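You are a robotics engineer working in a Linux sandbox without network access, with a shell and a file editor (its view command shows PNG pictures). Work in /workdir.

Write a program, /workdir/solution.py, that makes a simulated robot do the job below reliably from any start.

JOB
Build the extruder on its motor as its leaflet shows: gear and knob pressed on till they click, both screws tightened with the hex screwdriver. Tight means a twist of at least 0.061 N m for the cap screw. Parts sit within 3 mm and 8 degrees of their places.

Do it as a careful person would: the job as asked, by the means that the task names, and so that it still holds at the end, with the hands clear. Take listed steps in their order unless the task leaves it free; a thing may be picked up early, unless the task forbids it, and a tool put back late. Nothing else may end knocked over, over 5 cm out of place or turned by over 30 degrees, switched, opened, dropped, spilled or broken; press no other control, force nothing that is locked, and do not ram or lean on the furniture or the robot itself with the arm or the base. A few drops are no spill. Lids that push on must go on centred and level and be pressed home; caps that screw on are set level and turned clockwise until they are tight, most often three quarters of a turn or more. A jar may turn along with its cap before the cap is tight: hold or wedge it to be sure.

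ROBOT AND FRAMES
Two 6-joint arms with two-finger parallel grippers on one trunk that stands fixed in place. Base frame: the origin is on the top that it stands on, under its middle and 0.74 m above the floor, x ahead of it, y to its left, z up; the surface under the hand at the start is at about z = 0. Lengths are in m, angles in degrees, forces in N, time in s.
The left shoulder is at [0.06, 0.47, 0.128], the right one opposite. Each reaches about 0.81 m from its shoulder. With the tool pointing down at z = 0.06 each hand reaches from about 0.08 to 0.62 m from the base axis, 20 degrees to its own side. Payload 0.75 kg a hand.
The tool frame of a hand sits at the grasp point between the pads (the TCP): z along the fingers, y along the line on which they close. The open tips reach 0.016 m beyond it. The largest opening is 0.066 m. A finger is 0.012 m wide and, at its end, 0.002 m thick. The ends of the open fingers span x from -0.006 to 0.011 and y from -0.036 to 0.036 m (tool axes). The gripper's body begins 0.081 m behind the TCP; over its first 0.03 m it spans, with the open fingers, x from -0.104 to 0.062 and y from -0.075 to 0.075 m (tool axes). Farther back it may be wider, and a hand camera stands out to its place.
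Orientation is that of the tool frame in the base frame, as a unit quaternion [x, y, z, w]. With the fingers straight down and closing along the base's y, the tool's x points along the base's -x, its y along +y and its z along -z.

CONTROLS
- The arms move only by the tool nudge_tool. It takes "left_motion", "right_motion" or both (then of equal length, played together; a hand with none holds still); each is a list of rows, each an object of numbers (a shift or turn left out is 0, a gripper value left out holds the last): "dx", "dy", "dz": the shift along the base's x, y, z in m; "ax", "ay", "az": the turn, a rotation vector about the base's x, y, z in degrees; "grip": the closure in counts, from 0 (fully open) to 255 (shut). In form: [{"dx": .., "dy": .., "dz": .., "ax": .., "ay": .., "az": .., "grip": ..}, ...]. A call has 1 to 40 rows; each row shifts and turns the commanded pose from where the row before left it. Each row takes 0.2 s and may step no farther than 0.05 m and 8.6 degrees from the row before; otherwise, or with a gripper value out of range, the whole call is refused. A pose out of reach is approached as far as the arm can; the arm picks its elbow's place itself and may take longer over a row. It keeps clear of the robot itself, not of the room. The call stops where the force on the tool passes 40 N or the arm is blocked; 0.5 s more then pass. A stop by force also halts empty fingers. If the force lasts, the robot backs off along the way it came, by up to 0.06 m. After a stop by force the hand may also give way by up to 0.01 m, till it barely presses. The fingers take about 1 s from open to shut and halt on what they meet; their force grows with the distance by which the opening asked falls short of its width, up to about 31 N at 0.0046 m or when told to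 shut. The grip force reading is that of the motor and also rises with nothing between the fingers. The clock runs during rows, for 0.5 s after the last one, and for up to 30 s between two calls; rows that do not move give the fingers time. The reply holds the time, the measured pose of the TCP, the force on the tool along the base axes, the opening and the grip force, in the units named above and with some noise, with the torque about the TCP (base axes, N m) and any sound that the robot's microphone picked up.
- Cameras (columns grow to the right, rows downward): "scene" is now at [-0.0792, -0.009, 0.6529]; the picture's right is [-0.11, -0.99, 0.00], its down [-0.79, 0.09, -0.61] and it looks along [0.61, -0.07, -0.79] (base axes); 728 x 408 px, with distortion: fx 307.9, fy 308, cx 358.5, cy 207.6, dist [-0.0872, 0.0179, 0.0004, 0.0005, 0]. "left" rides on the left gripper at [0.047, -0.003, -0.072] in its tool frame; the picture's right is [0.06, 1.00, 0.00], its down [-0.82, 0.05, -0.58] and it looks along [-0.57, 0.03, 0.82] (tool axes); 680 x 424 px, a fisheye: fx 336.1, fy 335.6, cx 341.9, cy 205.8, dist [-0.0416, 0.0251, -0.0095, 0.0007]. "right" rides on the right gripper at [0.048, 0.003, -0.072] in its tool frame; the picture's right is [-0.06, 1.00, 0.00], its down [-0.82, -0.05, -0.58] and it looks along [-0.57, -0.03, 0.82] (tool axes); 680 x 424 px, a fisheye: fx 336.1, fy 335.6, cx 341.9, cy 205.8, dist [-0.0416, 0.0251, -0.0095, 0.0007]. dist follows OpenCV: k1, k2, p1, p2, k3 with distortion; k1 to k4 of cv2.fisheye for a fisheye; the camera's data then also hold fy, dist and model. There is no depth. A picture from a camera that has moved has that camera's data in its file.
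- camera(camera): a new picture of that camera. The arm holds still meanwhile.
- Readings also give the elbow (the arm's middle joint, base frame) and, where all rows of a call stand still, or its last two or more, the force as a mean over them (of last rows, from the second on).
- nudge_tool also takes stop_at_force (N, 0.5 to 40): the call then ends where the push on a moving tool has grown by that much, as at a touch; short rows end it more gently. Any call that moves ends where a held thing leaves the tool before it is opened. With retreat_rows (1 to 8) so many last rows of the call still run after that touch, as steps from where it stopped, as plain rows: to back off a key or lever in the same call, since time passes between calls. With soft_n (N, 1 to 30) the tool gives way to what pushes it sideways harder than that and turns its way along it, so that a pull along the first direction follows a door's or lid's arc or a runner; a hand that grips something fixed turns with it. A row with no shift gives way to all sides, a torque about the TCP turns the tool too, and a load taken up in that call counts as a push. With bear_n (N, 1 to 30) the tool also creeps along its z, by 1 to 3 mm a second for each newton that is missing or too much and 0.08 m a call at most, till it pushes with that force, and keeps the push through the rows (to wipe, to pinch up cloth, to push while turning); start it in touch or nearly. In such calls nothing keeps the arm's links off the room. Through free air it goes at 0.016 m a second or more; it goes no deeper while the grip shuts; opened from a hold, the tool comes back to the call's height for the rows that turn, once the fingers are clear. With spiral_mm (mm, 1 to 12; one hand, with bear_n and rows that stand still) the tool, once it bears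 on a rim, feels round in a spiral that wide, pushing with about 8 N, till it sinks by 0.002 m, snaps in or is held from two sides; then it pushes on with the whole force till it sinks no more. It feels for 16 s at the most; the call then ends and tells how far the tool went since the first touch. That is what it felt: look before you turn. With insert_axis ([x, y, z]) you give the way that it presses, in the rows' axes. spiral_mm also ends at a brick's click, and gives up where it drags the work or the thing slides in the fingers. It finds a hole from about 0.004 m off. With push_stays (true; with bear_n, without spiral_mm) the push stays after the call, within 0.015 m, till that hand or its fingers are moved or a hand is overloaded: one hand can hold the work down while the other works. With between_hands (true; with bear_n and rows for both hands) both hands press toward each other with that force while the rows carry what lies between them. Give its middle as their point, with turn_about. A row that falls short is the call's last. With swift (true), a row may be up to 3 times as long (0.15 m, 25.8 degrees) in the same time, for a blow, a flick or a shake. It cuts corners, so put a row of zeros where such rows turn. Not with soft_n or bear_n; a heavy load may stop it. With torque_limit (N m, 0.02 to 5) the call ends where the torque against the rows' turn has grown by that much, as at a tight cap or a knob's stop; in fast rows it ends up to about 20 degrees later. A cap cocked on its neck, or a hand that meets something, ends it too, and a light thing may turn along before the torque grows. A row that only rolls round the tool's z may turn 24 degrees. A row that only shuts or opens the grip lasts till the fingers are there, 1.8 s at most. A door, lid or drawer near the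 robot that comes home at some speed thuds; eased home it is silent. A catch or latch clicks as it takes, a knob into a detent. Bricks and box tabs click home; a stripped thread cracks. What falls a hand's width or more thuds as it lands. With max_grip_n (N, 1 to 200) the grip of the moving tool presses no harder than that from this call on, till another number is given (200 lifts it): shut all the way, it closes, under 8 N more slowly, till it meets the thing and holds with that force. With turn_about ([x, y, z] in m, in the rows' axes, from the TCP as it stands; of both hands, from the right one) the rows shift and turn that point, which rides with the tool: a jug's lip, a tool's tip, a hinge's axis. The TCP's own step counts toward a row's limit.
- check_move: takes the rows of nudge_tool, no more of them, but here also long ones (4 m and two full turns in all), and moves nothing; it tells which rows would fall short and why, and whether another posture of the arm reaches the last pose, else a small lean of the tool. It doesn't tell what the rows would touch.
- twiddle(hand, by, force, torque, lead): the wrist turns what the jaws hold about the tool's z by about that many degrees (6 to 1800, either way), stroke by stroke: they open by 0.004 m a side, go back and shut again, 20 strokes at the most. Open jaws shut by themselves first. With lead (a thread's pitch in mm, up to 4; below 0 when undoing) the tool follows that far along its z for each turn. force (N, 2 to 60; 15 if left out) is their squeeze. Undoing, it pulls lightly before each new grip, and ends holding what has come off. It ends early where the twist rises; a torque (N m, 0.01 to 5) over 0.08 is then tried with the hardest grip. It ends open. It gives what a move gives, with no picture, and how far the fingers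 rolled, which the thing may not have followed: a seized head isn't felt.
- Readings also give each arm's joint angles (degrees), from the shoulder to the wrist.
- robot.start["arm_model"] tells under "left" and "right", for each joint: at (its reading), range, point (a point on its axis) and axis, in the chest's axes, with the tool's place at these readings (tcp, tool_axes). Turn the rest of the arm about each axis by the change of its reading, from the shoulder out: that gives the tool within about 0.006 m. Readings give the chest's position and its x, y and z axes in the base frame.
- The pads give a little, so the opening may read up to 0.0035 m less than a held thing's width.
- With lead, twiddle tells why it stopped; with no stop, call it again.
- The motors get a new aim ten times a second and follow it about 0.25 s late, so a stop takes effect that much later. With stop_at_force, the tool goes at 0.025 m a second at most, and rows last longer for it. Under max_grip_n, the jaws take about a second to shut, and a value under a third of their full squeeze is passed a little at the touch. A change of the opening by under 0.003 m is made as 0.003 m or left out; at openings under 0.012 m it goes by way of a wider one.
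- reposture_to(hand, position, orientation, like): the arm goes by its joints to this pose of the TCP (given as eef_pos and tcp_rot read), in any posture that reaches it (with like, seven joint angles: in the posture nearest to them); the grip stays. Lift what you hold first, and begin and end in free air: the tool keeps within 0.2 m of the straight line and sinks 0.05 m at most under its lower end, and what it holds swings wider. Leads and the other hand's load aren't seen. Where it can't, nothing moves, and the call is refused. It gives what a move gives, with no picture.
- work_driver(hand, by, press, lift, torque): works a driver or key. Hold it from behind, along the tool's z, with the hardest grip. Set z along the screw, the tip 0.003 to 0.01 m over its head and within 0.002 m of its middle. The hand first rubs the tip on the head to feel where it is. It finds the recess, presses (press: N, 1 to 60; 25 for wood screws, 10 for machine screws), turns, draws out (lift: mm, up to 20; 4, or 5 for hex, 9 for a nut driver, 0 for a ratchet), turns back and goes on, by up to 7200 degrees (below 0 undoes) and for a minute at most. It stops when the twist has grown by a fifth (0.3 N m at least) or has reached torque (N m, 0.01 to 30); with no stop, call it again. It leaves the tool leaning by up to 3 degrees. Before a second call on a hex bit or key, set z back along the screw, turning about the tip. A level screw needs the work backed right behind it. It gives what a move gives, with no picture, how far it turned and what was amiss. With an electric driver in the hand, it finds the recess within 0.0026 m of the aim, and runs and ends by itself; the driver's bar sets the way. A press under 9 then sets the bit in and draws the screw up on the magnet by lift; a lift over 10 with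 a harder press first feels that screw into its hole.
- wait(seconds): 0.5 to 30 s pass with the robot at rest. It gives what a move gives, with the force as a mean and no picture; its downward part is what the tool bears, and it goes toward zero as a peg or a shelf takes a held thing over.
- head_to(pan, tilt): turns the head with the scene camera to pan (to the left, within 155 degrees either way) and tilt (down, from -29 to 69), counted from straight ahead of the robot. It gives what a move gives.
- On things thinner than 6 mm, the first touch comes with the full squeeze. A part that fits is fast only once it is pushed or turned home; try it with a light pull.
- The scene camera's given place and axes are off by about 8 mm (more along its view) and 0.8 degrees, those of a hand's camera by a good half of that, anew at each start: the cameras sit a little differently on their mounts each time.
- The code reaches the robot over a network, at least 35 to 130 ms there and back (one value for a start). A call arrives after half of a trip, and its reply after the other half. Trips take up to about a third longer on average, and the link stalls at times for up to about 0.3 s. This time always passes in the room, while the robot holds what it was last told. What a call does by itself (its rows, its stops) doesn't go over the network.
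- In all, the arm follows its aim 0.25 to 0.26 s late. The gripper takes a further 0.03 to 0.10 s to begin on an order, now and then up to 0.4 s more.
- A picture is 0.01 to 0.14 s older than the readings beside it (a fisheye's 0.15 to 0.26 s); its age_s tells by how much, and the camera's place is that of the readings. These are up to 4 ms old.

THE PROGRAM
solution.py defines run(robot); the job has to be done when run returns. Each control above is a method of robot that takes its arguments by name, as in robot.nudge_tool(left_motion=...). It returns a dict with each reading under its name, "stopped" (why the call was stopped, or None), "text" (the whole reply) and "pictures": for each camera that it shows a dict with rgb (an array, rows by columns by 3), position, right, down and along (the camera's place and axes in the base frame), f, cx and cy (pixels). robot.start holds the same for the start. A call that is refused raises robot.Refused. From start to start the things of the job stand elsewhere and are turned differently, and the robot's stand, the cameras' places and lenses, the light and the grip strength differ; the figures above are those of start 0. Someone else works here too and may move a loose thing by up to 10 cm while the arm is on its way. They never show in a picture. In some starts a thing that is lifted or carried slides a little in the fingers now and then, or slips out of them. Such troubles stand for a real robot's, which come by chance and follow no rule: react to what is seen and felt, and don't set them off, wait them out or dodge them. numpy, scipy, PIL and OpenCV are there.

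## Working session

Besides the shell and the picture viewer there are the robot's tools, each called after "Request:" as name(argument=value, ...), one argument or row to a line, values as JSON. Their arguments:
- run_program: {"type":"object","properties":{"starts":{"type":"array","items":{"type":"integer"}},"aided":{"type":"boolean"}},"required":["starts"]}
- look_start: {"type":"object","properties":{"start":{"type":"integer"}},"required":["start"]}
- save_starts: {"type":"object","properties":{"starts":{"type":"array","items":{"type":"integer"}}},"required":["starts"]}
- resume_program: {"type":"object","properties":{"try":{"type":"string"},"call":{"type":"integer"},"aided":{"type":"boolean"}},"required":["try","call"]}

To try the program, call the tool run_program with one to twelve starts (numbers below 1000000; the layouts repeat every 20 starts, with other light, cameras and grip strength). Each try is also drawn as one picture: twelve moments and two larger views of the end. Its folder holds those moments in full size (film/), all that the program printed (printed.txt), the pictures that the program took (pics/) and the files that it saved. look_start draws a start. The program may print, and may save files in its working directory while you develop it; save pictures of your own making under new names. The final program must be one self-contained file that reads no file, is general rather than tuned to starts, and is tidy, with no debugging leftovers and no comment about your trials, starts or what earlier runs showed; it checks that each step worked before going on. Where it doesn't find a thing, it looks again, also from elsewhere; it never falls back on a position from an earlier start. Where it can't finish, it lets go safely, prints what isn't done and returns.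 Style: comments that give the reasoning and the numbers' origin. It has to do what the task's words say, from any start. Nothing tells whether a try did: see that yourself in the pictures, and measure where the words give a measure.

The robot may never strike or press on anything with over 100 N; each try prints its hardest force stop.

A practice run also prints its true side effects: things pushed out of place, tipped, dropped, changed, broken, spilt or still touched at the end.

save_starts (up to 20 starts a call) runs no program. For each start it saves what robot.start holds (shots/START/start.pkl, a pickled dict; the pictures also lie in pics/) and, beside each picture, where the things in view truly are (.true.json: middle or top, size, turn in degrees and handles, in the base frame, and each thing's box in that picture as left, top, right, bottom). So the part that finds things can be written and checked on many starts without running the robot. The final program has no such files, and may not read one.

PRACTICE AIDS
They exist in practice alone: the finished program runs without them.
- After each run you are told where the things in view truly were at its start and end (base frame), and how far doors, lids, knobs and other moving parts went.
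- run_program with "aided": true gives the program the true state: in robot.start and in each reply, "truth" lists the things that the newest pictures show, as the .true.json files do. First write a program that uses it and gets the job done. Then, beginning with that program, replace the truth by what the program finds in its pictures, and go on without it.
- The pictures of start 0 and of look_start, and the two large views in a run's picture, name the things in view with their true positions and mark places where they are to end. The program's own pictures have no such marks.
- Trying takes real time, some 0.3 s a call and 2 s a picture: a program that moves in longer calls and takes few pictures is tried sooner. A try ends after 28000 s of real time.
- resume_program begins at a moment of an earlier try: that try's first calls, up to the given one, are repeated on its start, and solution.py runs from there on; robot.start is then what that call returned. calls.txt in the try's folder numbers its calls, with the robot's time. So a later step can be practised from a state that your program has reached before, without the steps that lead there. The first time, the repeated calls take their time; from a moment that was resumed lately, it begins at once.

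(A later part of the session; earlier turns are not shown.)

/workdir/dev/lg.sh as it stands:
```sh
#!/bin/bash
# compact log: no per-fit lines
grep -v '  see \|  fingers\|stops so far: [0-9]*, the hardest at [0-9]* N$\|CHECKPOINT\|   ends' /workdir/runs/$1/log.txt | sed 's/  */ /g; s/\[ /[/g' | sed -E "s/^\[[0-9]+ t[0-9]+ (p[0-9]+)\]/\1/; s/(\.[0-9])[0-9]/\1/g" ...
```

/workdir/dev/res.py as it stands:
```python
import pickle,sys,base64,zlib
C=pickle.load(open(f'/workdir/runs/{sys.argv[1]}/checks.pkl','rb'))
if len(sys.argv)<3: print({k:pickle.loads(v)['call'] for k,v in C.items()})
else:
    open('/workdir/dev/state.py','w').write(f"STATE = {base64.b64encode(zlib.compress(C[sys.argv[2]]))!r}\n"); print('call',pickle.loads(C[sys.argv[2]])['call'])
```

```bash
cd /workdir; dev/lg.sh 020_start6 420 | awk '/STEP 16/{f=1} f' | grep -v 'lead\|settled' | head -50; python3 dev/res.py 020_start6
```

```text
p103 STEP 16 tighten a screw
p104 WIELD 0.4 right
p107 took driver [-1.0 0.2 -0.0 0.1 -0.0 -0.2] width 23.2
p108 held [0.1 0.0 -14.5 0.5 0.4 0.6] 23.2
p110 driver grip [-0.3 0.1 -14.8 0.3 -0.8 0.6] stretch 579.3 [65.1 35.0 45.7 0.1 102.3 -0.9]
p110 on axis [[0.0 0.0 -1. ]
 [-0.5 -0.5 89.6]] 23.2
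p110 ! work_driver the bit has slid off the head | turned: 0.0 / stopped: the bit has slid off the head
p110 driven [10.6 22.4 -0.6] 31.8 0.0
p111 SLID driver [-1.1 -0.0 -0.8 -0.1 7.6 -0.3 ] 0.5
p111 screw at [-23.3 -23.3 60.2] on axis [[-0.1 0. -0.9]
 [10.2 -0.3 88.4]] 23.2
p112 driver grip [-1.4 0.0 -15.6 0.1 6.9 0.2] stretch 554.9 [65.3 27.3 59.0 -0.4 89.4 -0.3]
p112 on axis [[-0.1 0. -0.9]
 [10.3 -0.1 88.5]] 23.2
p112 ! work_driver the bit has slid off the head | turned: 0.0 / stopped: the bit has slid off the head
p112 driven [8.5 18.0 -3.2] 25.3 0.0
p113 screw at [-23.4 -23.3 59.7] on axis [[-0.1 -0. -0.9]
 [15.0 0.0 87.4]] 23.2
p114 driver grip [-2.0 0.0 -16.0 -0.0 10.3 0.2] stretch 541.9 [65.3 24.1 64.8 -0.4 83.1 -0.8]
p114 on axis [[-0.1 -0. -0.9]
 [15.0 0.1 87.5]] 23.2
p114 ! work_driver the bit has slid off the head | turned: 0.0 / stopped: the bit has slid off the head
p114 driven [12.0 25.9 -2.2] 35.5 0.0
p115 SLID driver [-1.9 0.0 0.9 -0.0 7.7 -0.0] 0.5
p115 screw at [-23.4 -23.3 59.2] on axis [[-0.3 -0. -0.9]
 [25.1 0.3 86.2]] 23.2
p116 driver grip [-3.7 0.0 -14.7 -0.1 18.1 0.1] stretch 513.3 [65.4 17.6 75.9 -0.9 70.5 0.2]
p116 on axis [[-0.3 -0. -0.9]
 [25.1 0.3 86.2]] 23.2
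p116 ! work_driver the bit has slid off the head | turned: 0.0 / stopped: the bit has slid off the head
p116 driven [10.7 22.4 -4.8] 29.2 0.0
p117 screw at [-23.4 -23.3 59.4] on axis [[-0.3 0. -0.9]
 [31.9 -0.2 83.2]] 23.2
p118 driver grip [-4.4 0.0 -15.0 0.2 23.2 0.2] stretch 497.0 [65.2 14.8 81.5 -0.2 63.0 -0.4]
p118 on axis [[-0.4 0. -0.9]
 [32.0 -0.2 83.3]] 23.2
p118 ! work_driver the bit has left its recess | turned: 12.0 / stopped: the bit has left its recess
p118 driven [18.8 46.2 -4.6] 35.8 12.0
p119 screw at [-23.4 -23.2 59.0] on axis [[-0.4 0. -0.8]
 [39.1 -0.0 79.2]] 23.2
p120 driver grip [-5.3 0.0 -15.3 0.0 28.9 0.3] stretch 475.6 [65.4 11.3 88.2 -0.9 53.9 0.0]
p120 on axis [[-0.4 -0. -0.8]
 [39.1 0.0 79.3]] 23.2
p120 ! work_driver the bit has slid off the head | turned: 9.0 / stopped: the bit has slid off the head
p120 driven [8.6 53.9 -33.9] 30.4 9.0
p121 SLID driver [3.0 -0.3 1.4 -1.2 -20.6 -0.6] 0.4
p121 screw at [-23.3 -23.2 58.6] on axis [[-0.1 -0.0 -0.9]
 [12.0 1.6 88.4]] 23.2
p121 SETBACK tighten a screw the screw is not tight
{'0': 0, '1': 38, '2': 94, '3': 144, '4': 196, '5': 196, '6': 267, '7': 267, '8': 315, '9': 348, '10': 348, '11': 388, '12': 408, '13': 460, '14': 477, '15': 524, '16': 571, 'over0_0': 607, 'over0_1': 618, 'over0_2': 632, 'over0_3': 645, 'over0_4': 660, 'over0_5': 671}
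```

```bash
cd /workdir; ls; wc -l src/* dev/*; ls runs | tail -30
```

```text
dev
pics
runs
shots
solution.py
src
start0
      93 src/10_math.py
      72 src/15_arm.py
     147 src/20_shape.py
     235 src/30_view.py
      87 src/40_parts.py
     107 src/45_world.py
     169 src/50_servo.py
      73 src/55_chart.py
     233 src/60_cell.py
     204 src/65_kit.py
     256 src/70_handle.py
     248 src/80_build.py
     291 dev/70_old.py
    2661 dev/a.png
    4046 dev/a1.png
    2130 dev/a2.png
      19 dev/aid.py
      15 dev/an1.py
   10527 dev/b.png
      25 dev/ba0.py
      29 dev/ba1.py
      62 dev/base.py
      33 dev/bundle.py
   19919 dev/c.png
      42 dev/cam.py
      20 dev/cleartest.py
      24 dev/col.py
      24 dev/droop.py
      21 dev/droop2.py
      20 dev/droop3.py
      18 dev/dyn.py
      13 dev/dyn2.py
       7 dev/ed.py
      70 dev/exp1.py
      47 dev/exp2.py
      26 dev/exp3.py
      38 dev/exp4.py
      44 dev/exp5.py
      30 dev/exp6.py
       3 dev/exp7.py
      35 dev/fing.py
      20 dev/fing2.py
      16 dev/fing3.py
      18 dev/fing4.py
      12 dev/gn.py
    8610 dev/hold.pkl
      15 dev/hold.py
      32 dev/hold2.py
     172 dev/kin0.pkl
      17 dev/kin0.py
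      19 dev/kin1.py
      20 dev/kin2.py
       7 dev/kin3.py
     233 dev/kin4.pkl
      67 dev/kin4.py
      12 dev/kin5.py
      12 dev/kin6.py
     272 dev/kin7.pkl
      38 dev/kin7.py
      13 dev/kin8.py
      16 dev/lay.py
      14 dev/lay2.py
       3 dev/lg.sh
      28 dev/lib.py
    9941 dev/m0.png
   10019 dev/m12.png
    2865 dev/m18.png
   10285 dev/m6.png
       2 dev/make.sh
       9 dev/masks.py
      17 dev/mont.py
      24 dev/mot.py
      19 dev/p2.py
      34 dev/parts.py
       6 dev/pick.py
      16 dev/plantest.py
       8 dev/r1.txt
       8 dev/r2.txt
      12 dev/raw.py
      27 dev/raw2.py
      21 dev/raw3.py
       8 dev/raws.py
      38 dev/refit.py
      17 dev/refit2.py
       5 dev/res.py
      15 dev/show.py
       0 dev/src_old
      17 dev/t1.py
      14 dev/t2.py
      21 dev/t3.py
      12 dev/t4.py
       8 dev/t5.py
      22 dev/t6.py
      11 dev/tr.py
      74 dev/wrap.py
      12 dev/zoom.py
   85416 total
011_start2
012_start0
012_start14
013_start0
013_start14
014_start0
014_start14
015_start0
015_start14
016_start0
016_start14
016_start5
017_start14
017_start5
018_start0
018_start3
018_start5
018_start6
019_start11
019_start13
019_start17
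019_start2
019_start24
019_start6
019_start8
019_start9
020_start0
020_start3
020_start5
020_start6wc: dev/src_old: Is a directory
```

```bash
cd /workdir; cat src/10_math* src/15_arm* src/50_servo*
```

```text
from collections import namedtuple
from contextlib import suppress
from copy import copy
from functools import partial
from itertools import combinations, product

import cv2
import numpy as np
from scipy import ndimage
from scipy.spatial import ConvexHull, cKDTree
from scipy.spatial.transform import Rotation

# Lengths are in mm and angles in degrees throughout; only the calls to the robot use metres.
# A pose is a 4 x 4 matrix that takes points from a thing's own frame into its parent's.


class Setback(Exception):
    """A step went wrong in a way that another try may mend."""


class Unfinished(Exception):
    """The job can't go on."""


def turn(vector):
    """Rotation matrix of a rotation vector in degrees."""
    return cv2.Rodrigues(np.radians(np.asarray(vector, float)))[0]


def turn_of(matrix):
    return Rotation.from_matrix(matrix[:3, :3]).as_rotvec(degrees=True)


def pose(place=(0, 0, 0), rotation=np.eye(3)):
    result = np.eye(4)
    result[:3, :3], result[:3, 3] = rotation, place
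    return result


def upright(x, y, z=0.0, yaw=0.0):
    return pose((x, y, z), turn((0, 0, yaw)))


def twist(six):
    """Pose of a shift and a rotation vector."""
    return pose(six[:3], turn(six[3:]))


def twist_of(matrix):
    return np.r_[matrix[:3, 3], turn_of(matrix)]


def inverse(matrix):
    return pose(-matrix[:3, 3] @ matrix[:3, :3], matrix[:3, :3].T)


def carried(matrix):
    """Takes a small shift and turn (six numbers) from a pose's own axes into its parent's."""
    rotation = matrix[:3, :3]
    return np.block([[rotation, np.radians(np.cross(matrix[:3, 3], rotation.T).T)], [np.zeros((3, 3)), rotation]])


def between(start, end, share):
    swing = turn_of(end[:3, :3] @ start[:3, :3].T)
    return pose(start[:3, 3] + share * (end[:3, 3] - start[:3, 3]), turn(share * swing) @ start[:3, :3])


def raised(matrix, height):
    return pose((0, 0, height)) @ matrix


def moved(matrix, points):
    return np.asarray(points, float) @ matrix[:3, :3].T + matrix[:3, 3]


def yaw_of(matrix):
    return np.degrees(np.arctan2(matrix[1, 0], matrix[0, 0]))


def tilt_of(matrix):
    return np.degrees(np.arccos(np.clip(matrix[2, 2], -1, 1)))


def wrapped(angle, period=360.0):
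    return (angle + period / 2) % period - period / 2


def length(vectors):
    return np.linalg.norm(vectors, axis=-1)


def unit(vectors):
    return vectors / np.maximum(length(vectors), 1e-9)[..., None]


# ---------------------------------------------------------------------------------------------
# The arms' geometry, from robot.start["arm_model"]
# ---------------------------------------------------------------------------------------------

SHOULDERS = {'left': np.array([60.0, 470.0, 128.0]), 'right': np.array([60.0, -470.0, 128.0])}
UPPER_ARM, FOREARM, HAND = np.array([60.0, 0.0, 300.0]), 300.0, 199.7
AXES = (2, 1, 1, 2, 1, 2)      # waist, shoulder, elbow, forearm roll, wrist pitch, tool roll
STRETCH = 594.0      # of 606 with the elbow straight, where the arm can no longer be steered
LOWEST, HIGHEST = np.array([[-170, -100, 5, -85, -98, -165], [170, 67, 170, 85, 121, 165]])      # short of the stops
DOWN = pose(rotation=np.diag([-1.0, 1.0, -1.0]))      # fingers straight down, closing along y


def links(hand, joints):
    """The frames after each of the six joints, and last the tool's."""
    frames, frame = [], pose(SHOULDERS[hand])
    steps = ((0, 0, 0), (0, 0, 0), UPPER_ARM, (0, 0, 0), (0, 0, FOREARM), (0, 0, 0))
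    for step, axis, angle in zip(steps, AXES, joints):
        frame = frame @ pose(step, turn(angle * np.eye(3)[axis]))
        frames.append(frame)
    return frames + [frame @ pose((0, 0, HAND))]


def tool_at(hand, joints):
    return links(hand, joints)[-1]


def joints_for(hand, tool):
    """The joint angles that put the tool there, with the elbow up."""
    wrist = moved(tool, (0, 0, -HAND)) - SHOULDERS[hand]
    upper, kink = length(UPPER_ARM), np.arctan2(UPPER_ARM[0], UPPER_ARM[2])
    bend = np.arccos(np.clip((wrist @ wrist - upper ** 2 - FOREARM ** 2) / (2 * upper * FOREARM), -1, 1))
    lean = np.arctan2(length(wrist[:2]), wrist[2]) - np.arctan2(FOREARM * np.sin(bend), upper + FOREARM * np.cos(bend))
    waist, shoulder, elbow = np.degrees([np.arctan2(wrist[1], wrist[0]), lean - kink, bend + kink])
    rest = (turn((0, 0, waist)) @ turn((0, shoulder + elbow, 0))).T @ tool[:3, :3]
    roll, pitch, spin = np.degrees([np.arctan2(rest[1, 2], rest[0, 2]), np.arccos(np.clip(rest[2, 2], -1, 1)),
                                    np.arctan2(rest[2, 1], -rest[2, 0])])
    if abs(roll) > 90:
        roll, pitch, spin = wrapped(roll + 180), -pitch, wrapped(spin + 180)
    return np.array([waist, shoulder, elbow, roll, pitch, spin])


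def stretch(hand, tool):
    """How far the wrist is from the shoulder."""
    return length(moved(tool, (0, 0, -HAND)) - SHOULDERS[hand])


def drawn_in(hand, tool, limit):
    """The pose, leant about its origin towards the shoulder as far as it takes to keep that stretch."""
    back, home = -tool[:3, 2], SHOULDERS[hand] - tool[:3, 3]
    allowed = np.arccos(np.clip((HAND ** 2 + home @ home - limit ** 2) / (2 * HAND * length(home)), -1, 1))
    excess = max(0.0, np.degrees(np.arccos(back @ unit(home)) - allowed))
    return pose(tool[:3, 3], turn(excess * unit(np.cross(back, home))) @ tool[:3, :3])


def strain(hand, tool):
    """How awkward a pose is for the arm: about 1 when it is plainly so, infinite out of reach."""
    joints = joints_for(hand, tool)
    if stretch(hand, tool) > STRETCH or np.any(joints < LOWEST) or np.any(joints > HIGHEST):
        return np.inf
    return (max(0.0, stretch(hand, tool) - 550) / 40) ** 2 + (joints[5] / 170) ** 4 + (joints[3] / 60) ** 2


def droop(hand, joints):
    """How far past its command each joint comes to rest under the weight of the links beyond it."""
    frames, torques = links(hand, joints), np.zeros(6)
    for link, centre, kilos in ((1, (20, 0, 200), 0.8), (2, (0, 0, 100), 0.32), (3, (0, 0, 250), 0.41), (5, (-10, 0, 85), 1.0)):
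        for joint, frame in enumerate(frames[:link + 1]):
            lever = (moved(frames[link], centre) - frame[:3, 3]) / 1000
            torques[joint] += np.cross(lever, (0, 0, -9.81 * kilos)) @ frame[:3, AXES[joint]]
    return torques * (0, 0.13, 0.12, 0.47, 0, 0)      # degrees for each N m, from commands against readings


# ---------------------------------------------------------------------------------------------
# Moving an arm
# ---------------------------------------------------------------------------------------------

WOBBLE = (0.35, 0.35, 0.35, 0.12, 0.12, 0.12)      # what the joint errors leave unexplained, anew in each posture
SLACK = np.array([0.11, 0.65, 0.5, 0.2, 0.23, 0.22])      # by friction a joint stays this far behind its command
RUN_UP = np.array([0.35, 1.0, 0.5, 0.45, 0.5, 0.6])      # enough to break each joint loose
OPEN = 66.0


class Arm:
    """One arm. Goals are true poses of a frame that rides on the hand; the joints are commanded
    past their goals by what friction holds them back, which is learnt as they move."""

    def __init__(self, robot, world, hand):
        self.robot, self.hand, self.load, self.held, self.heard = robot, hand, None, 0.0, []
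        self.chain = Chain(world, hand)
        self.tool = Frame(world, self.chain, np.eye(4), WOBBLE)
        self.read(robot.start)
        mount = inverse(self.chain.at) @ View(robot.start['pictures'][hand]).told
        self.camera = Frame(world, self.tool, mount, (4, 4, 5, 0.4, 0.4, 0.4))
        self.tips = Frame(world, self.tool, TIPS, (1.2, 0.6, 1.2, 0.4, 0.4, 0.4))
        self.grip = Frame(world, self.tips, np.eye(4), np.zeros(6))
        self.command = joints_for(hand, raised(self.chain.at, 6.5))      # at rest the tool hangs this far below it
        self.lead, self.way, self.moves = np.zeros(6), np.zeros(6), 2

    def read(self, reply):
        told = {key[len(self.hand) + 1:]: value for key, value in reply.items() if key.startswith(self.hand + '_')}
        self.joints = joints_for(self.hand, pose(1000 * np.array(told['eef_pos']), Rotation.from_quat(told['tcp_rot']).as_matrix()))
        self.width, self.force = 1000 * told['width'], np.array(told.get('mean force', told['wrist_force']))
        kept = np.exp(-max(0.0, np.abs(self.joints - self.chain.joints).max() - 0.2) / 6)
        self.tool.local = twist(kept * twist_of(self.tool.local))
        self.tool.fade(kept, WOBBLE)
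        self.chain.joints = self.joints
        if reply.get('heard'):
            self.heard.append(reply['heard'])
        return reply

    def check_load(self):
        if self.load and self.width < 1.5:
            lost, self.load = self.load, None
            lost.forget()
            raise Setback(f'the {lost.name} slipped out of the fingers')

    def send(self, commands):
        """Runs through these joint commands, a row each where the limits of a row allow."""
        poses, rows = [tool_at(self.hand, self.command)], []
        for start, end in zip([self.command] + commands, commands):
            step = twist_of(inverse(poses[-1]) @ tool_at(self.hand, end))
            count = int(max(length(step[:3]) / 42, length(step[3:]) / 7.5)) + 1
            poses += [tool_at(self.hand, start + (end - start) * (i + 1) / count) for i in range(count)]
        for a, b in zip(poses, poses[1:]):
            values = np.r_[(b - a)[:3, 3] / 1000, turn_of(b[:3, :3] @ a[:3, :3].T)]
            rows.append(dict(zip(('dx', 'dy', 'dz', 'ax', 'ay', 'az'), values.tolist())))
        self.command = commands[-1]
        for first in range(0, len(rows), 40):
            reply = self.read(self.robot.nudge_tool(**{self.hand + '_motion': rows[first:first + 40]}))
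            if reply['stopped']:
                # A stop leaves the command on the rows' line, as far along as the tool got.
                line = [between(a, b, s) for a, b in zip(poses, poses[1:]) for s in np.linspace(0, 1, 9)]
                here = tool_at(self.hand, self.joints)[:3, 3]
                self.command = joints_for(self.hand, min(line, key=lambda at: length(at[:3, 3] - here)))
                self.rest(1.0)
                raise Setback(reply['stopped'])
        self.check_load()

    def rest(self, seconds):
        self.read(self.robot.wait(seconds=seconds))
        self.check_load()

    def aim(self, joints, way):
        """The command that brings the joints to these readings, moving that way."""
        return joints - droop(self.hand, joints) + self.lead + way * SLACK

    def follow(self, goals):
        commands = []
        for last, goal in zip([self.joints] + goals, goals):
            self.way = np.where(np.abs(goal - last) > 0.02, np.sign(goal - last), self.way)
            commands.append(self.aim(goal, self.way))
        self.send(commands)

    def joints_at(self, frame, goal):
        """The joint readings that put the frame there; a goal too far out is met with a lean."""
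        joints = joints_for(self.hand, drawn_in(self.hand, goal @ inverse(frame.at) @ self.chain.at, STRETCH + 4))
        return joints - self.chain.errors(joints)

    def line(self, frame, start, goal, step):
        """Joint readings along a straight line, slower at its ends."""
        gap = twist_of(inverse(start) @ goal)
        return [self.joints_at(frame, between(start, goal, s)) for s in eased(max(length(gap[:3]) / step, length(gap[3:]) / 5))]

    def move(self, frame, goal, step=10.0):
        self.follow(self.line(frame, frame.at, goal, step))

    def rise(self, height, step=10.0):
        self.move(self.tips, raised(self.tips.at, height), step)

    def stroke(self, frame, goal, height):
        """Backs off by that height and comes down on the goal, every joint with a run-up from a
        fixed side, so that friction takes much the same toll each time. Gives what the joints miss."""
        end, above = (self.joints_at(frame, raised(goal, z)) for z in (0, height))
        way = np.where(end - above > -0.1, 1.0, -1.0)
        back = above - way * np.maximum(RUN_UP - np.abs(end - above), 0)
        clear = self.joints_at(frame, raised(frame.at, max(0.0, goal[2, 3] + 0.6 * height - frame.at[2, 3])))
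        commands = [self.aim(clear, np.sign(clear - self.joints) * (np.abs(clear - self.joints) > 0.1))]
        commands += [self.aim(back, -way)] * 2
        commands += [self.aim(above + (end - above) * s, way) for s in np.linspace(0.1, 1, int(height / 3.5) + 2)]
        self.way = way
        self.send(commands)
        return end - self.joints

    def settle(self, frame, goal, within, height=8.0):
        """Strokes till the frame rests that near the goal sideways. Each stroke lands some 0.5 mm
        astray by chance, so the misses are averaged and the demand is eased little by little."""
        for count in range(30):
            miss = self.stroke(frame, goal, height)
            off = (frame.at - goal)[:3, 3]
            if length(off[:2]) < within + 0.025 * count and abs(off[2]) < 1.2 + 0.02 * count:
                break
            self.lead = self.lead + miss * max(0.2, 0.9 if length(off) > 2.5 else 0.7 / (1 + count))
        note('  settled', count + 1, off)

    def sink(self, frame, depth):
        """Carries the last stroke on downwards. Gives how much the push from below grew."""
        before, start = self.force[2], self.joints_at(frame, frame.at)
        rows = int(depth / 3) + 2
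        self.send([self.command + self.joints_at(frame, raised(frame.at, -depth * (i + 1) / rows)) - start for i in range(rows)])
        return self.force[2] - before

    def recall(self):
        """After a free move, corrects the idea of the robot's command, which no reading tells."""
        self.command = self.command + (self.aim(self.joints, self.way) - self.command) / self.moves
        self.moves = min(self.moves + 1, 5)

    def back_off(self, height):
        """Goes straight up after a call that left the command in an unknown place."""
        start, rows = self.joints, int(height / 6) + 1
        self.read(self.robot.nudge_tool(**{self.hand + '_motion': [{'dz': height / rows / 1000}] * rows}))
        self.way, self.moves = np.sign(self.joints - start) * (np.abs(self.joints - start) > 0.3), 1
        self.recall()

    def open_to(self, width):
        counts = int(np.clip(round(255 * (1 - width / OPEN)), 0, 255))
        self.read(self.robot.nudge_tool(**{self.hand + '_motion': [{'grip': counts}]}))

    def picture(self):
        self.rest(0.5)      # a picture is a quarter of a second old
        return View(self.robot.camera(camera=self.hand)['pictures'][self.hand], self.camera)

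    def mask_fingers(self, view):
        outline = [FAR_END + 1.5 * (FAR - FAR_END), FAR_END, NEAR_END, OUTER_END, OUTER_END + 1.35 * (OUTER - OUTER_END)]
        path = np.concatenate([np.linspace(a, b, 8) for a, b in zip(outline, outline[1:])])
        hidden = np.zeros_like(view.free)
        for side, points in zip((1, -1), both_sides(path, self.width)):
            pixels = view.project(moved(inverse(self.camera.at) @ self.tips.at, points))
            beyond = [(view.centre[0] + side * 999, pixels[-1, 1]), (view.centre[0] + side * 999, 999), (pixels[0, 0], 999)]
            cv2.fillPoly(hidden, [np.round(np.r_[pixels, beyond]).astype(np.int32)], 1)
        view.free[cv2.dilate(hidden, np.ones((7, 7), np.uint8)) > 0] = 0


def eased(rows):
    """Shares of a way of about so many rows, with a gentle start and end."""
    if rows < 1:
        return [1.0]
    count = int(rows) + 2
    speeds = np.minimum(np.minimum(np.arange(count) + 1, count - np.arange(count)), 2.5)
    return np.cumsum(speeds) / speeds.sum()
```

```bash
cd /workdir; cat src/80_build*
```

```text
# ---------------------------------------------------------------------------------------------
# The job
# ---------------------------------------------------------------------------------------------

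DEEP, SHALLOW, SIDE = 90.0, 120.0, 86.0      # where the hands pinch the driver's handle, from its tip


class Builder(Handler):
    # Pressing and lining up

    def reach_for(self, point, yaws, width, depth=0.0):
        """Brings the best suited hand over that point. Gives the arm and its fingertips' pose in the motor's frame."""
        cost, arm, tips = cheapest((self.awkward(arm, raised(self.motor.at @ tips, 4), width) + (lean / 13) ** 2, arm, tips)
                                   for arm, yaw, lean in product(self.arms, yaws, (0, 12, -12, 24, -24))
                                   for tips in [hand_pose(point, yaw, lean) @ pose((0, 0, depth))])
        if cost == np.inf:
            raise Setback('neither hand can get at the motor')
        self.travel(arm, arm.tips, raised(self.motor.at @ tips, 45))
        return arm, tips

    def press(self, part):
        """Pushes on the part's top with the fingertips either side of the shaft, till it clicks."""
        arm, tips = self.reach_for((0, 0, part.seat[2, 3] + part.shape.corners[:, 2].max()), range(0, 360, 15), 11.5)
        for force in (18, 24, 30):
            arm.open_to(OPEN)
            self.observe(arm, self.marks() + [part])
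            note('before press', twist_of(part.local))
            arm.open_to(11.5)
            arm.settle(arm.tips, raised(self.motor.at @ tips, 22), 0.8)
            arm.heard.clear()
            self.lower(arm, arm.tips, (self.motor.at @ tips)[2, 3] + 1)
            arm.read(self.robot.nudge_tool(**{arm.hand + '_motion': [{}] * 8}, bear_n=force, insert_axis=[0, 0, -1]))
            note('pressed', force, twist_of(inverse(self.motor.at @ tips) @ arm.tips.at), arm.force, arm.heard)
            arm.back_off(45)
            self.jostle()
            if arm.heard:
                part.put(part.base, part.seat, part.play)
                return
        raise Setback(f'the {part.name} does not click')

    def squeeze(self, parts, point, yaw, width, good):
        """Shuts the fingers on the parts, centred on where they belong, till they are seen to lie well."""
        arm, tips = self.reach_for(point, (yaw, yaw + 180), width + 30, 5)
        arm.open_to(min(width + 30, OPEN))
        for count in range(4):
            seen = self.observe(arm, self.marks())
            note('squeeze?', [twist_of(p.local)[[0, 1, 5]] for p in parts], [p.name for p in seen])
            if count and good():
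                return
            arm.move(arm.tips, raised(self.motor.at @ tips, 20))
            arm.settle(arm.tips, raised(self.motor.at @ tips, 17), 1.0)
            arm.move(arm.tips, self.motor.at @ tips, 4)
            arm.settle(arm.tips, self.motor.at @ tips, 0.45, 5)
            arm.open_to(width - 2.5)
            note('squeezed', arm.width, twist_of(inverse(self.motor.at @ tips) @ arm.tips.at))
            arm.open_to(min(width + 30, OPEN))
            arm.rise(45)
            for part in parts:
                part.put(part.base, part.seat, part.play)
        raise Setback(f'the {parts[-1].name} does not stay straight')

    def straighten_lever(self, within):
        good = lambda: abs(yaw_of(self.lever.local) - yaw_of(self.lever.seat)) < within
        if not good():
            self.squeeze([self.lever], moved(self.lever.seat, (0, 59, 10)), 90, 11.9, good)

    def square_up(self):
        """Body and cover are equally wide, so one squeeze across both lines up their screw holes, which
        are 0.75 mm wider all round than the screws."""
        holes = np.array([(-HOLE, HOLE, 0), (-HOLE, -HOLE, 0)])
        parts = [self.body, self.cover]
        self.squeeze(parts, (-14, 0, WALL - 3), 0, 58.8, lambda: max(length((moved(part.local, holes) - holes)[:, :2]).max() for part in parts) < 0.8)

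    # The screwdriver

    @staticmethod
    def axial(arm, height):
        """A hold on two flats of the driver's handle that has its shank on the wrist's axis."""
        return Hold(0.0, arm, hand_pose((0, 0, height), 90, 0) @ arm.tips.local, TIPS[2, 3], 23.7)

    @staticmethod
    def sideways(arm):
        """Holds low on the handle, with the camera on top, which leave the rest to a hand from above."""
        return [Hold(0.0, arm, hand_pose((0, 0, SIDE), 90, lean) @ pose((0, 0, 12)), 12.0, 23.7) for lean in (-65, -72)]

    def working(self, hold, screw):
        """The cost of working on the screw with this hold, and the driver's pose on it."""
        away = screw.at[:3, 3] - SHOULDERS[hold.arm.hand]
        at = upright(*moved(screw.at, (0, 0, 35)), np.degrees(np.arctan2(away[1], away[0])) - yaw_of(hold.tips @ DOWN))
        return strain(hold.arm.hand, at @ hold.tips @ inverse(TIPS)), at

    def hand_over(self, side, upper):
        """Passes the driver between these two holds, low over a free spot. The hand at the side comes
        first and stands still; the upper one does the lining up, and leaves first."""
        driver, down = self.driver, upper.arm.load is not None
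        options = []
        for spot, yaw, turned in product(FREE_SPOTS, range(0, 360, 20), (0, 180)):
            at, tips = upright(*spot, 15, yaw), upright(0, 0, 0, turned + yaw_of(side.tips @ DOWN) - yaw_of(upper.tips @ DOWN)) @ upper.tips
            cost = self.awkward(side.arm, at @ side.tips, OPEN, [driver])
            # Each wrist keeps to its own side of the driver.
            wrist = moved(at @ side.tips, (0, 0, -HAND)) - at[:3, 3]
            if cost < np.inf and wrist[1] * SHOULDERS[side.arm.hand][1] > 0:
                gap = cKDTree(moved(side.tips, hand_points(OPEN))).query(moved(tips, PALM_POINTS))[0].min()
                options.append((cost + self.awkward(upper.arm, at @ tips, OPEN, [driver], 80) + 300 / gap ** 2, at, tips))
        cost, at, tips = cheapest(options + [(np.inf, None, None)])
        note('MEET', cost, twist_of(at), yaw_of(at @ side.tips @ DOWN), yaw_of(at @ tips @ DOWN))
        if cost == np.inf:
            raise Setback('there is no room to pass the driver from hand to hand')
        self.travel(side.arm, side.arm.tips, at @ side.tips)
        if down:
            # The driver's yaw counts from the upper hand's hold on it.
            side = side._replace(tips=upper.tips @ inverse(tips) @ side.tips)
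            goal = lambda height: raised(side.arm.tips.at @ inverse(side.tips), height)
            side.arm.open_to(OPEN)
            self.travel(upper.arm, driver, goal(SIDE + 25), alone=False)
            for height in (45, 0, 0):
                self.observe(upper.arm, [])
                upper.arm.move(driver, goal(height + 5))
                upper.arm.settle(driver, goal(height), 1.2)
                if driver not in self.observe(side.arm, [driver]) and height == 0:
                    raise Setback('the driver is not between the fingers')
            self.grasp(driver, side)
            upper.arm.rise(70)
        else:
            self.observe(side.arm, [])
            self.take(driver, upper._replace(tips=tips))
            upper.arm.rise(SIDE)
        self.park(upper.arm)

    def off_axis(self, arm):
        """How far the driver's tip lies from the axis about which the wrist turns it."""
        return length((inverse(arm.tool.at) @ self.driver.at)[:2, 3])

    def wield(self, screw):
        """Gets the driver straight into a hand that can work on the screw. If that hand can't reach
        the holder, the other one hands it over."""
        driver, arm = self.driver, self.carrier(self.driver)
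        if arm and self.off_axis(arm) < 3 and self.working(self.present_hold(arm), screw)[0] < np.inf:
            return arm
        self.stow()
        self.find(driver)
        holds = [self.axial(arm, DEEP) for arm in self.arms]
        direct = self.taking(driver, [hold._replace(cost=self.working(hold, screw)[0]) for hold in holds], driver.at)
        note('WIELD', direct.cost, direct.arm.hand)
        if direct.cost < np.inf:
            return self.take(driver, direct)
        cost, upper = cheapest((self.working(hold, screw)[0], hold) for hold in (self.axial(arm, SHALLOW) for arm in self.arms))
        if cost == np.inf:
            raise Unfinished('the screw is out of reach for the driver')
        helper = next(arm for arm in self.arms if arm is not upper.arm)
        self.take(driver, self.taking(driver, self.sideways(helper), driver.at))
        self.hand_over(self.present_hold(helper), upper)
        return upper.arm

    def stow(self):
        """Stands the driver in its holder again."""
        arm = self.carrier(self.driver)
        if arm and self.putting(self.driver, self.present_hold(arm))[0] == np.inf:
            helper = next(other for other in self.arms if other is not arm)
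            side = self.taking(self.driver, self.sideways(helper), self.holder.at @ self.driver.seat)
            self.hand_over(side, self.present_hold(arm))
            arm = helper
        if arm:
            self.insert(arm)

    def tighten(self, screw):
        arm, driver = self.wield(screw), self.driver
        _, on_head = self.working(self.present_hold(arm), screw)
        over = lambda height: upright(*moved(screw.at, (0, 0, 35 + height)), yaw_of(on_head))
        self.travel(arm, driver, over(25))
        arm.grip.loosen((0.3, 0.05, 0.3, 0.3, 0.7, 0.1))
        self.observe(arm, self.marks() + [screw])
        for _ in range(6):
            arm.move(driver, over(10))
            arm.settle(driver, over(6), 1.0)
            self.observe(arm, self.marks() + [screw])
            arm.settle(driver, over(5), 0.7)
            note('driver grip', twist_of(arm.grip.local), 'stretch', stretch(arm.hand, arm.chain.at), arm.joints)
            note('on axis', (inverse(arm.tool.at) @ driver.at)[:3, 2:].T, arm.width)
            checkpoint(self, f'over{self.screws.index(screw)}_{_}')
            reply = arm.read(self.robot.work_driver(hand=arm.hand, by=3600, press=10, lift=5, torque=0.1))
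            note('driven', (driver.at - over(0))[:3, 3], tilt_of(driver.at), reply.get('turned'))
            arm.back_off(25)
            self.travel(arm, driver, over(25))
            screw.loosen((0.3, 0.3, 2.5, 0, 0, 0))
            arm.grip.loosen((0.3, 0.05, 1, 0.3, 1.5, 0.1))
            self.observe(arm, self.marks() + [screw])
            note('screw at', screw.local[:3, 3], 'on axis', (inverse(arm.tool.at) @ driver.at)[:3, 2:].T, arm.width)
            if screw.local[2, 3] < PLATE - 4 and reply['stopped']:
                return
        raise Setback('the screw is not tight')

    # The whole

    def steps(self):
        """In the leaflet's order. The spring, the bearing and the cover only fit if the lever lies straight."""
        steps = [('find the motor', self.survey)]
        put = lambda part: [(f'put in the {part.name}', partial(self.install, part))]
        straight = lambda within: [('straighten the lever', partial(self.straighten_lever, within))]
        press = lambda part: [(f'press the {part.name} on', partial(self.press, part))]
        steps += put(self.body) + put(self.bush) + put(self.lever) + straight(2.2) + put(self.spring) + straight(2.2)
        steps += put(self.gear) + press(self.gear) + straight(2.2) + put(self.bearing) + straight(2.2) + put(self.cover)
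        steps += [('line up the screw holes', self.square_up)] + put(self.screws[0]) + put(self.screws[1])
        steps += [('tighten a screw', partial(self.tighten, screw)) for screw in self.screws] + [('put the driver back', self.stow)]
        return steps + put(self.knob) + press(self.knob) + straight(4.5)

    def recover(self):
        """Gets the hands up and clear, the higher one first."""
        for arm in sorted(self.arms, key=lambda arm: -arm.chain.at[2, 3]):
            if arm.tips.at[2, 3] < 240:
                arm.rise(60)

    def attempt(self, name, step):
        for count in range(7):
            try:
                if count:
                    self.recover()
                return step()
            except (Setback, self.robot.Refused) as setback:
                print(f'Trying again to {name}: {setback}')
                note('SETBACK', name, setback)
        raise Unfinished(f'could not {name}')

    def withdraw(self):
        """Puts down what the hands hold, and parks them."""
        for arm in self.arms:
            for step in (self.stow if arm.load is self.driver else None, partial(self.set_down, arm)):
                with suppress(Setback, self.robot.Refused):
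                    if step and arm.load:
                        step()
        for arm in self.arms:
            with suppress(Setback, self.robot.Refused):
                self.park(arm)


def run(robot):
    builder = Builder(robot)
    steps = builder.steps()
    try:
        while steps:
            builder.attempt(*steps[0])
            steps.pop(0)
        print('The extruder is built.')
    except Unfinished as reason:
        print(f'Giving up: {reason}. Not done: {", ".join(name for name, _ in steps)}.')
    builder.withdraw()
```

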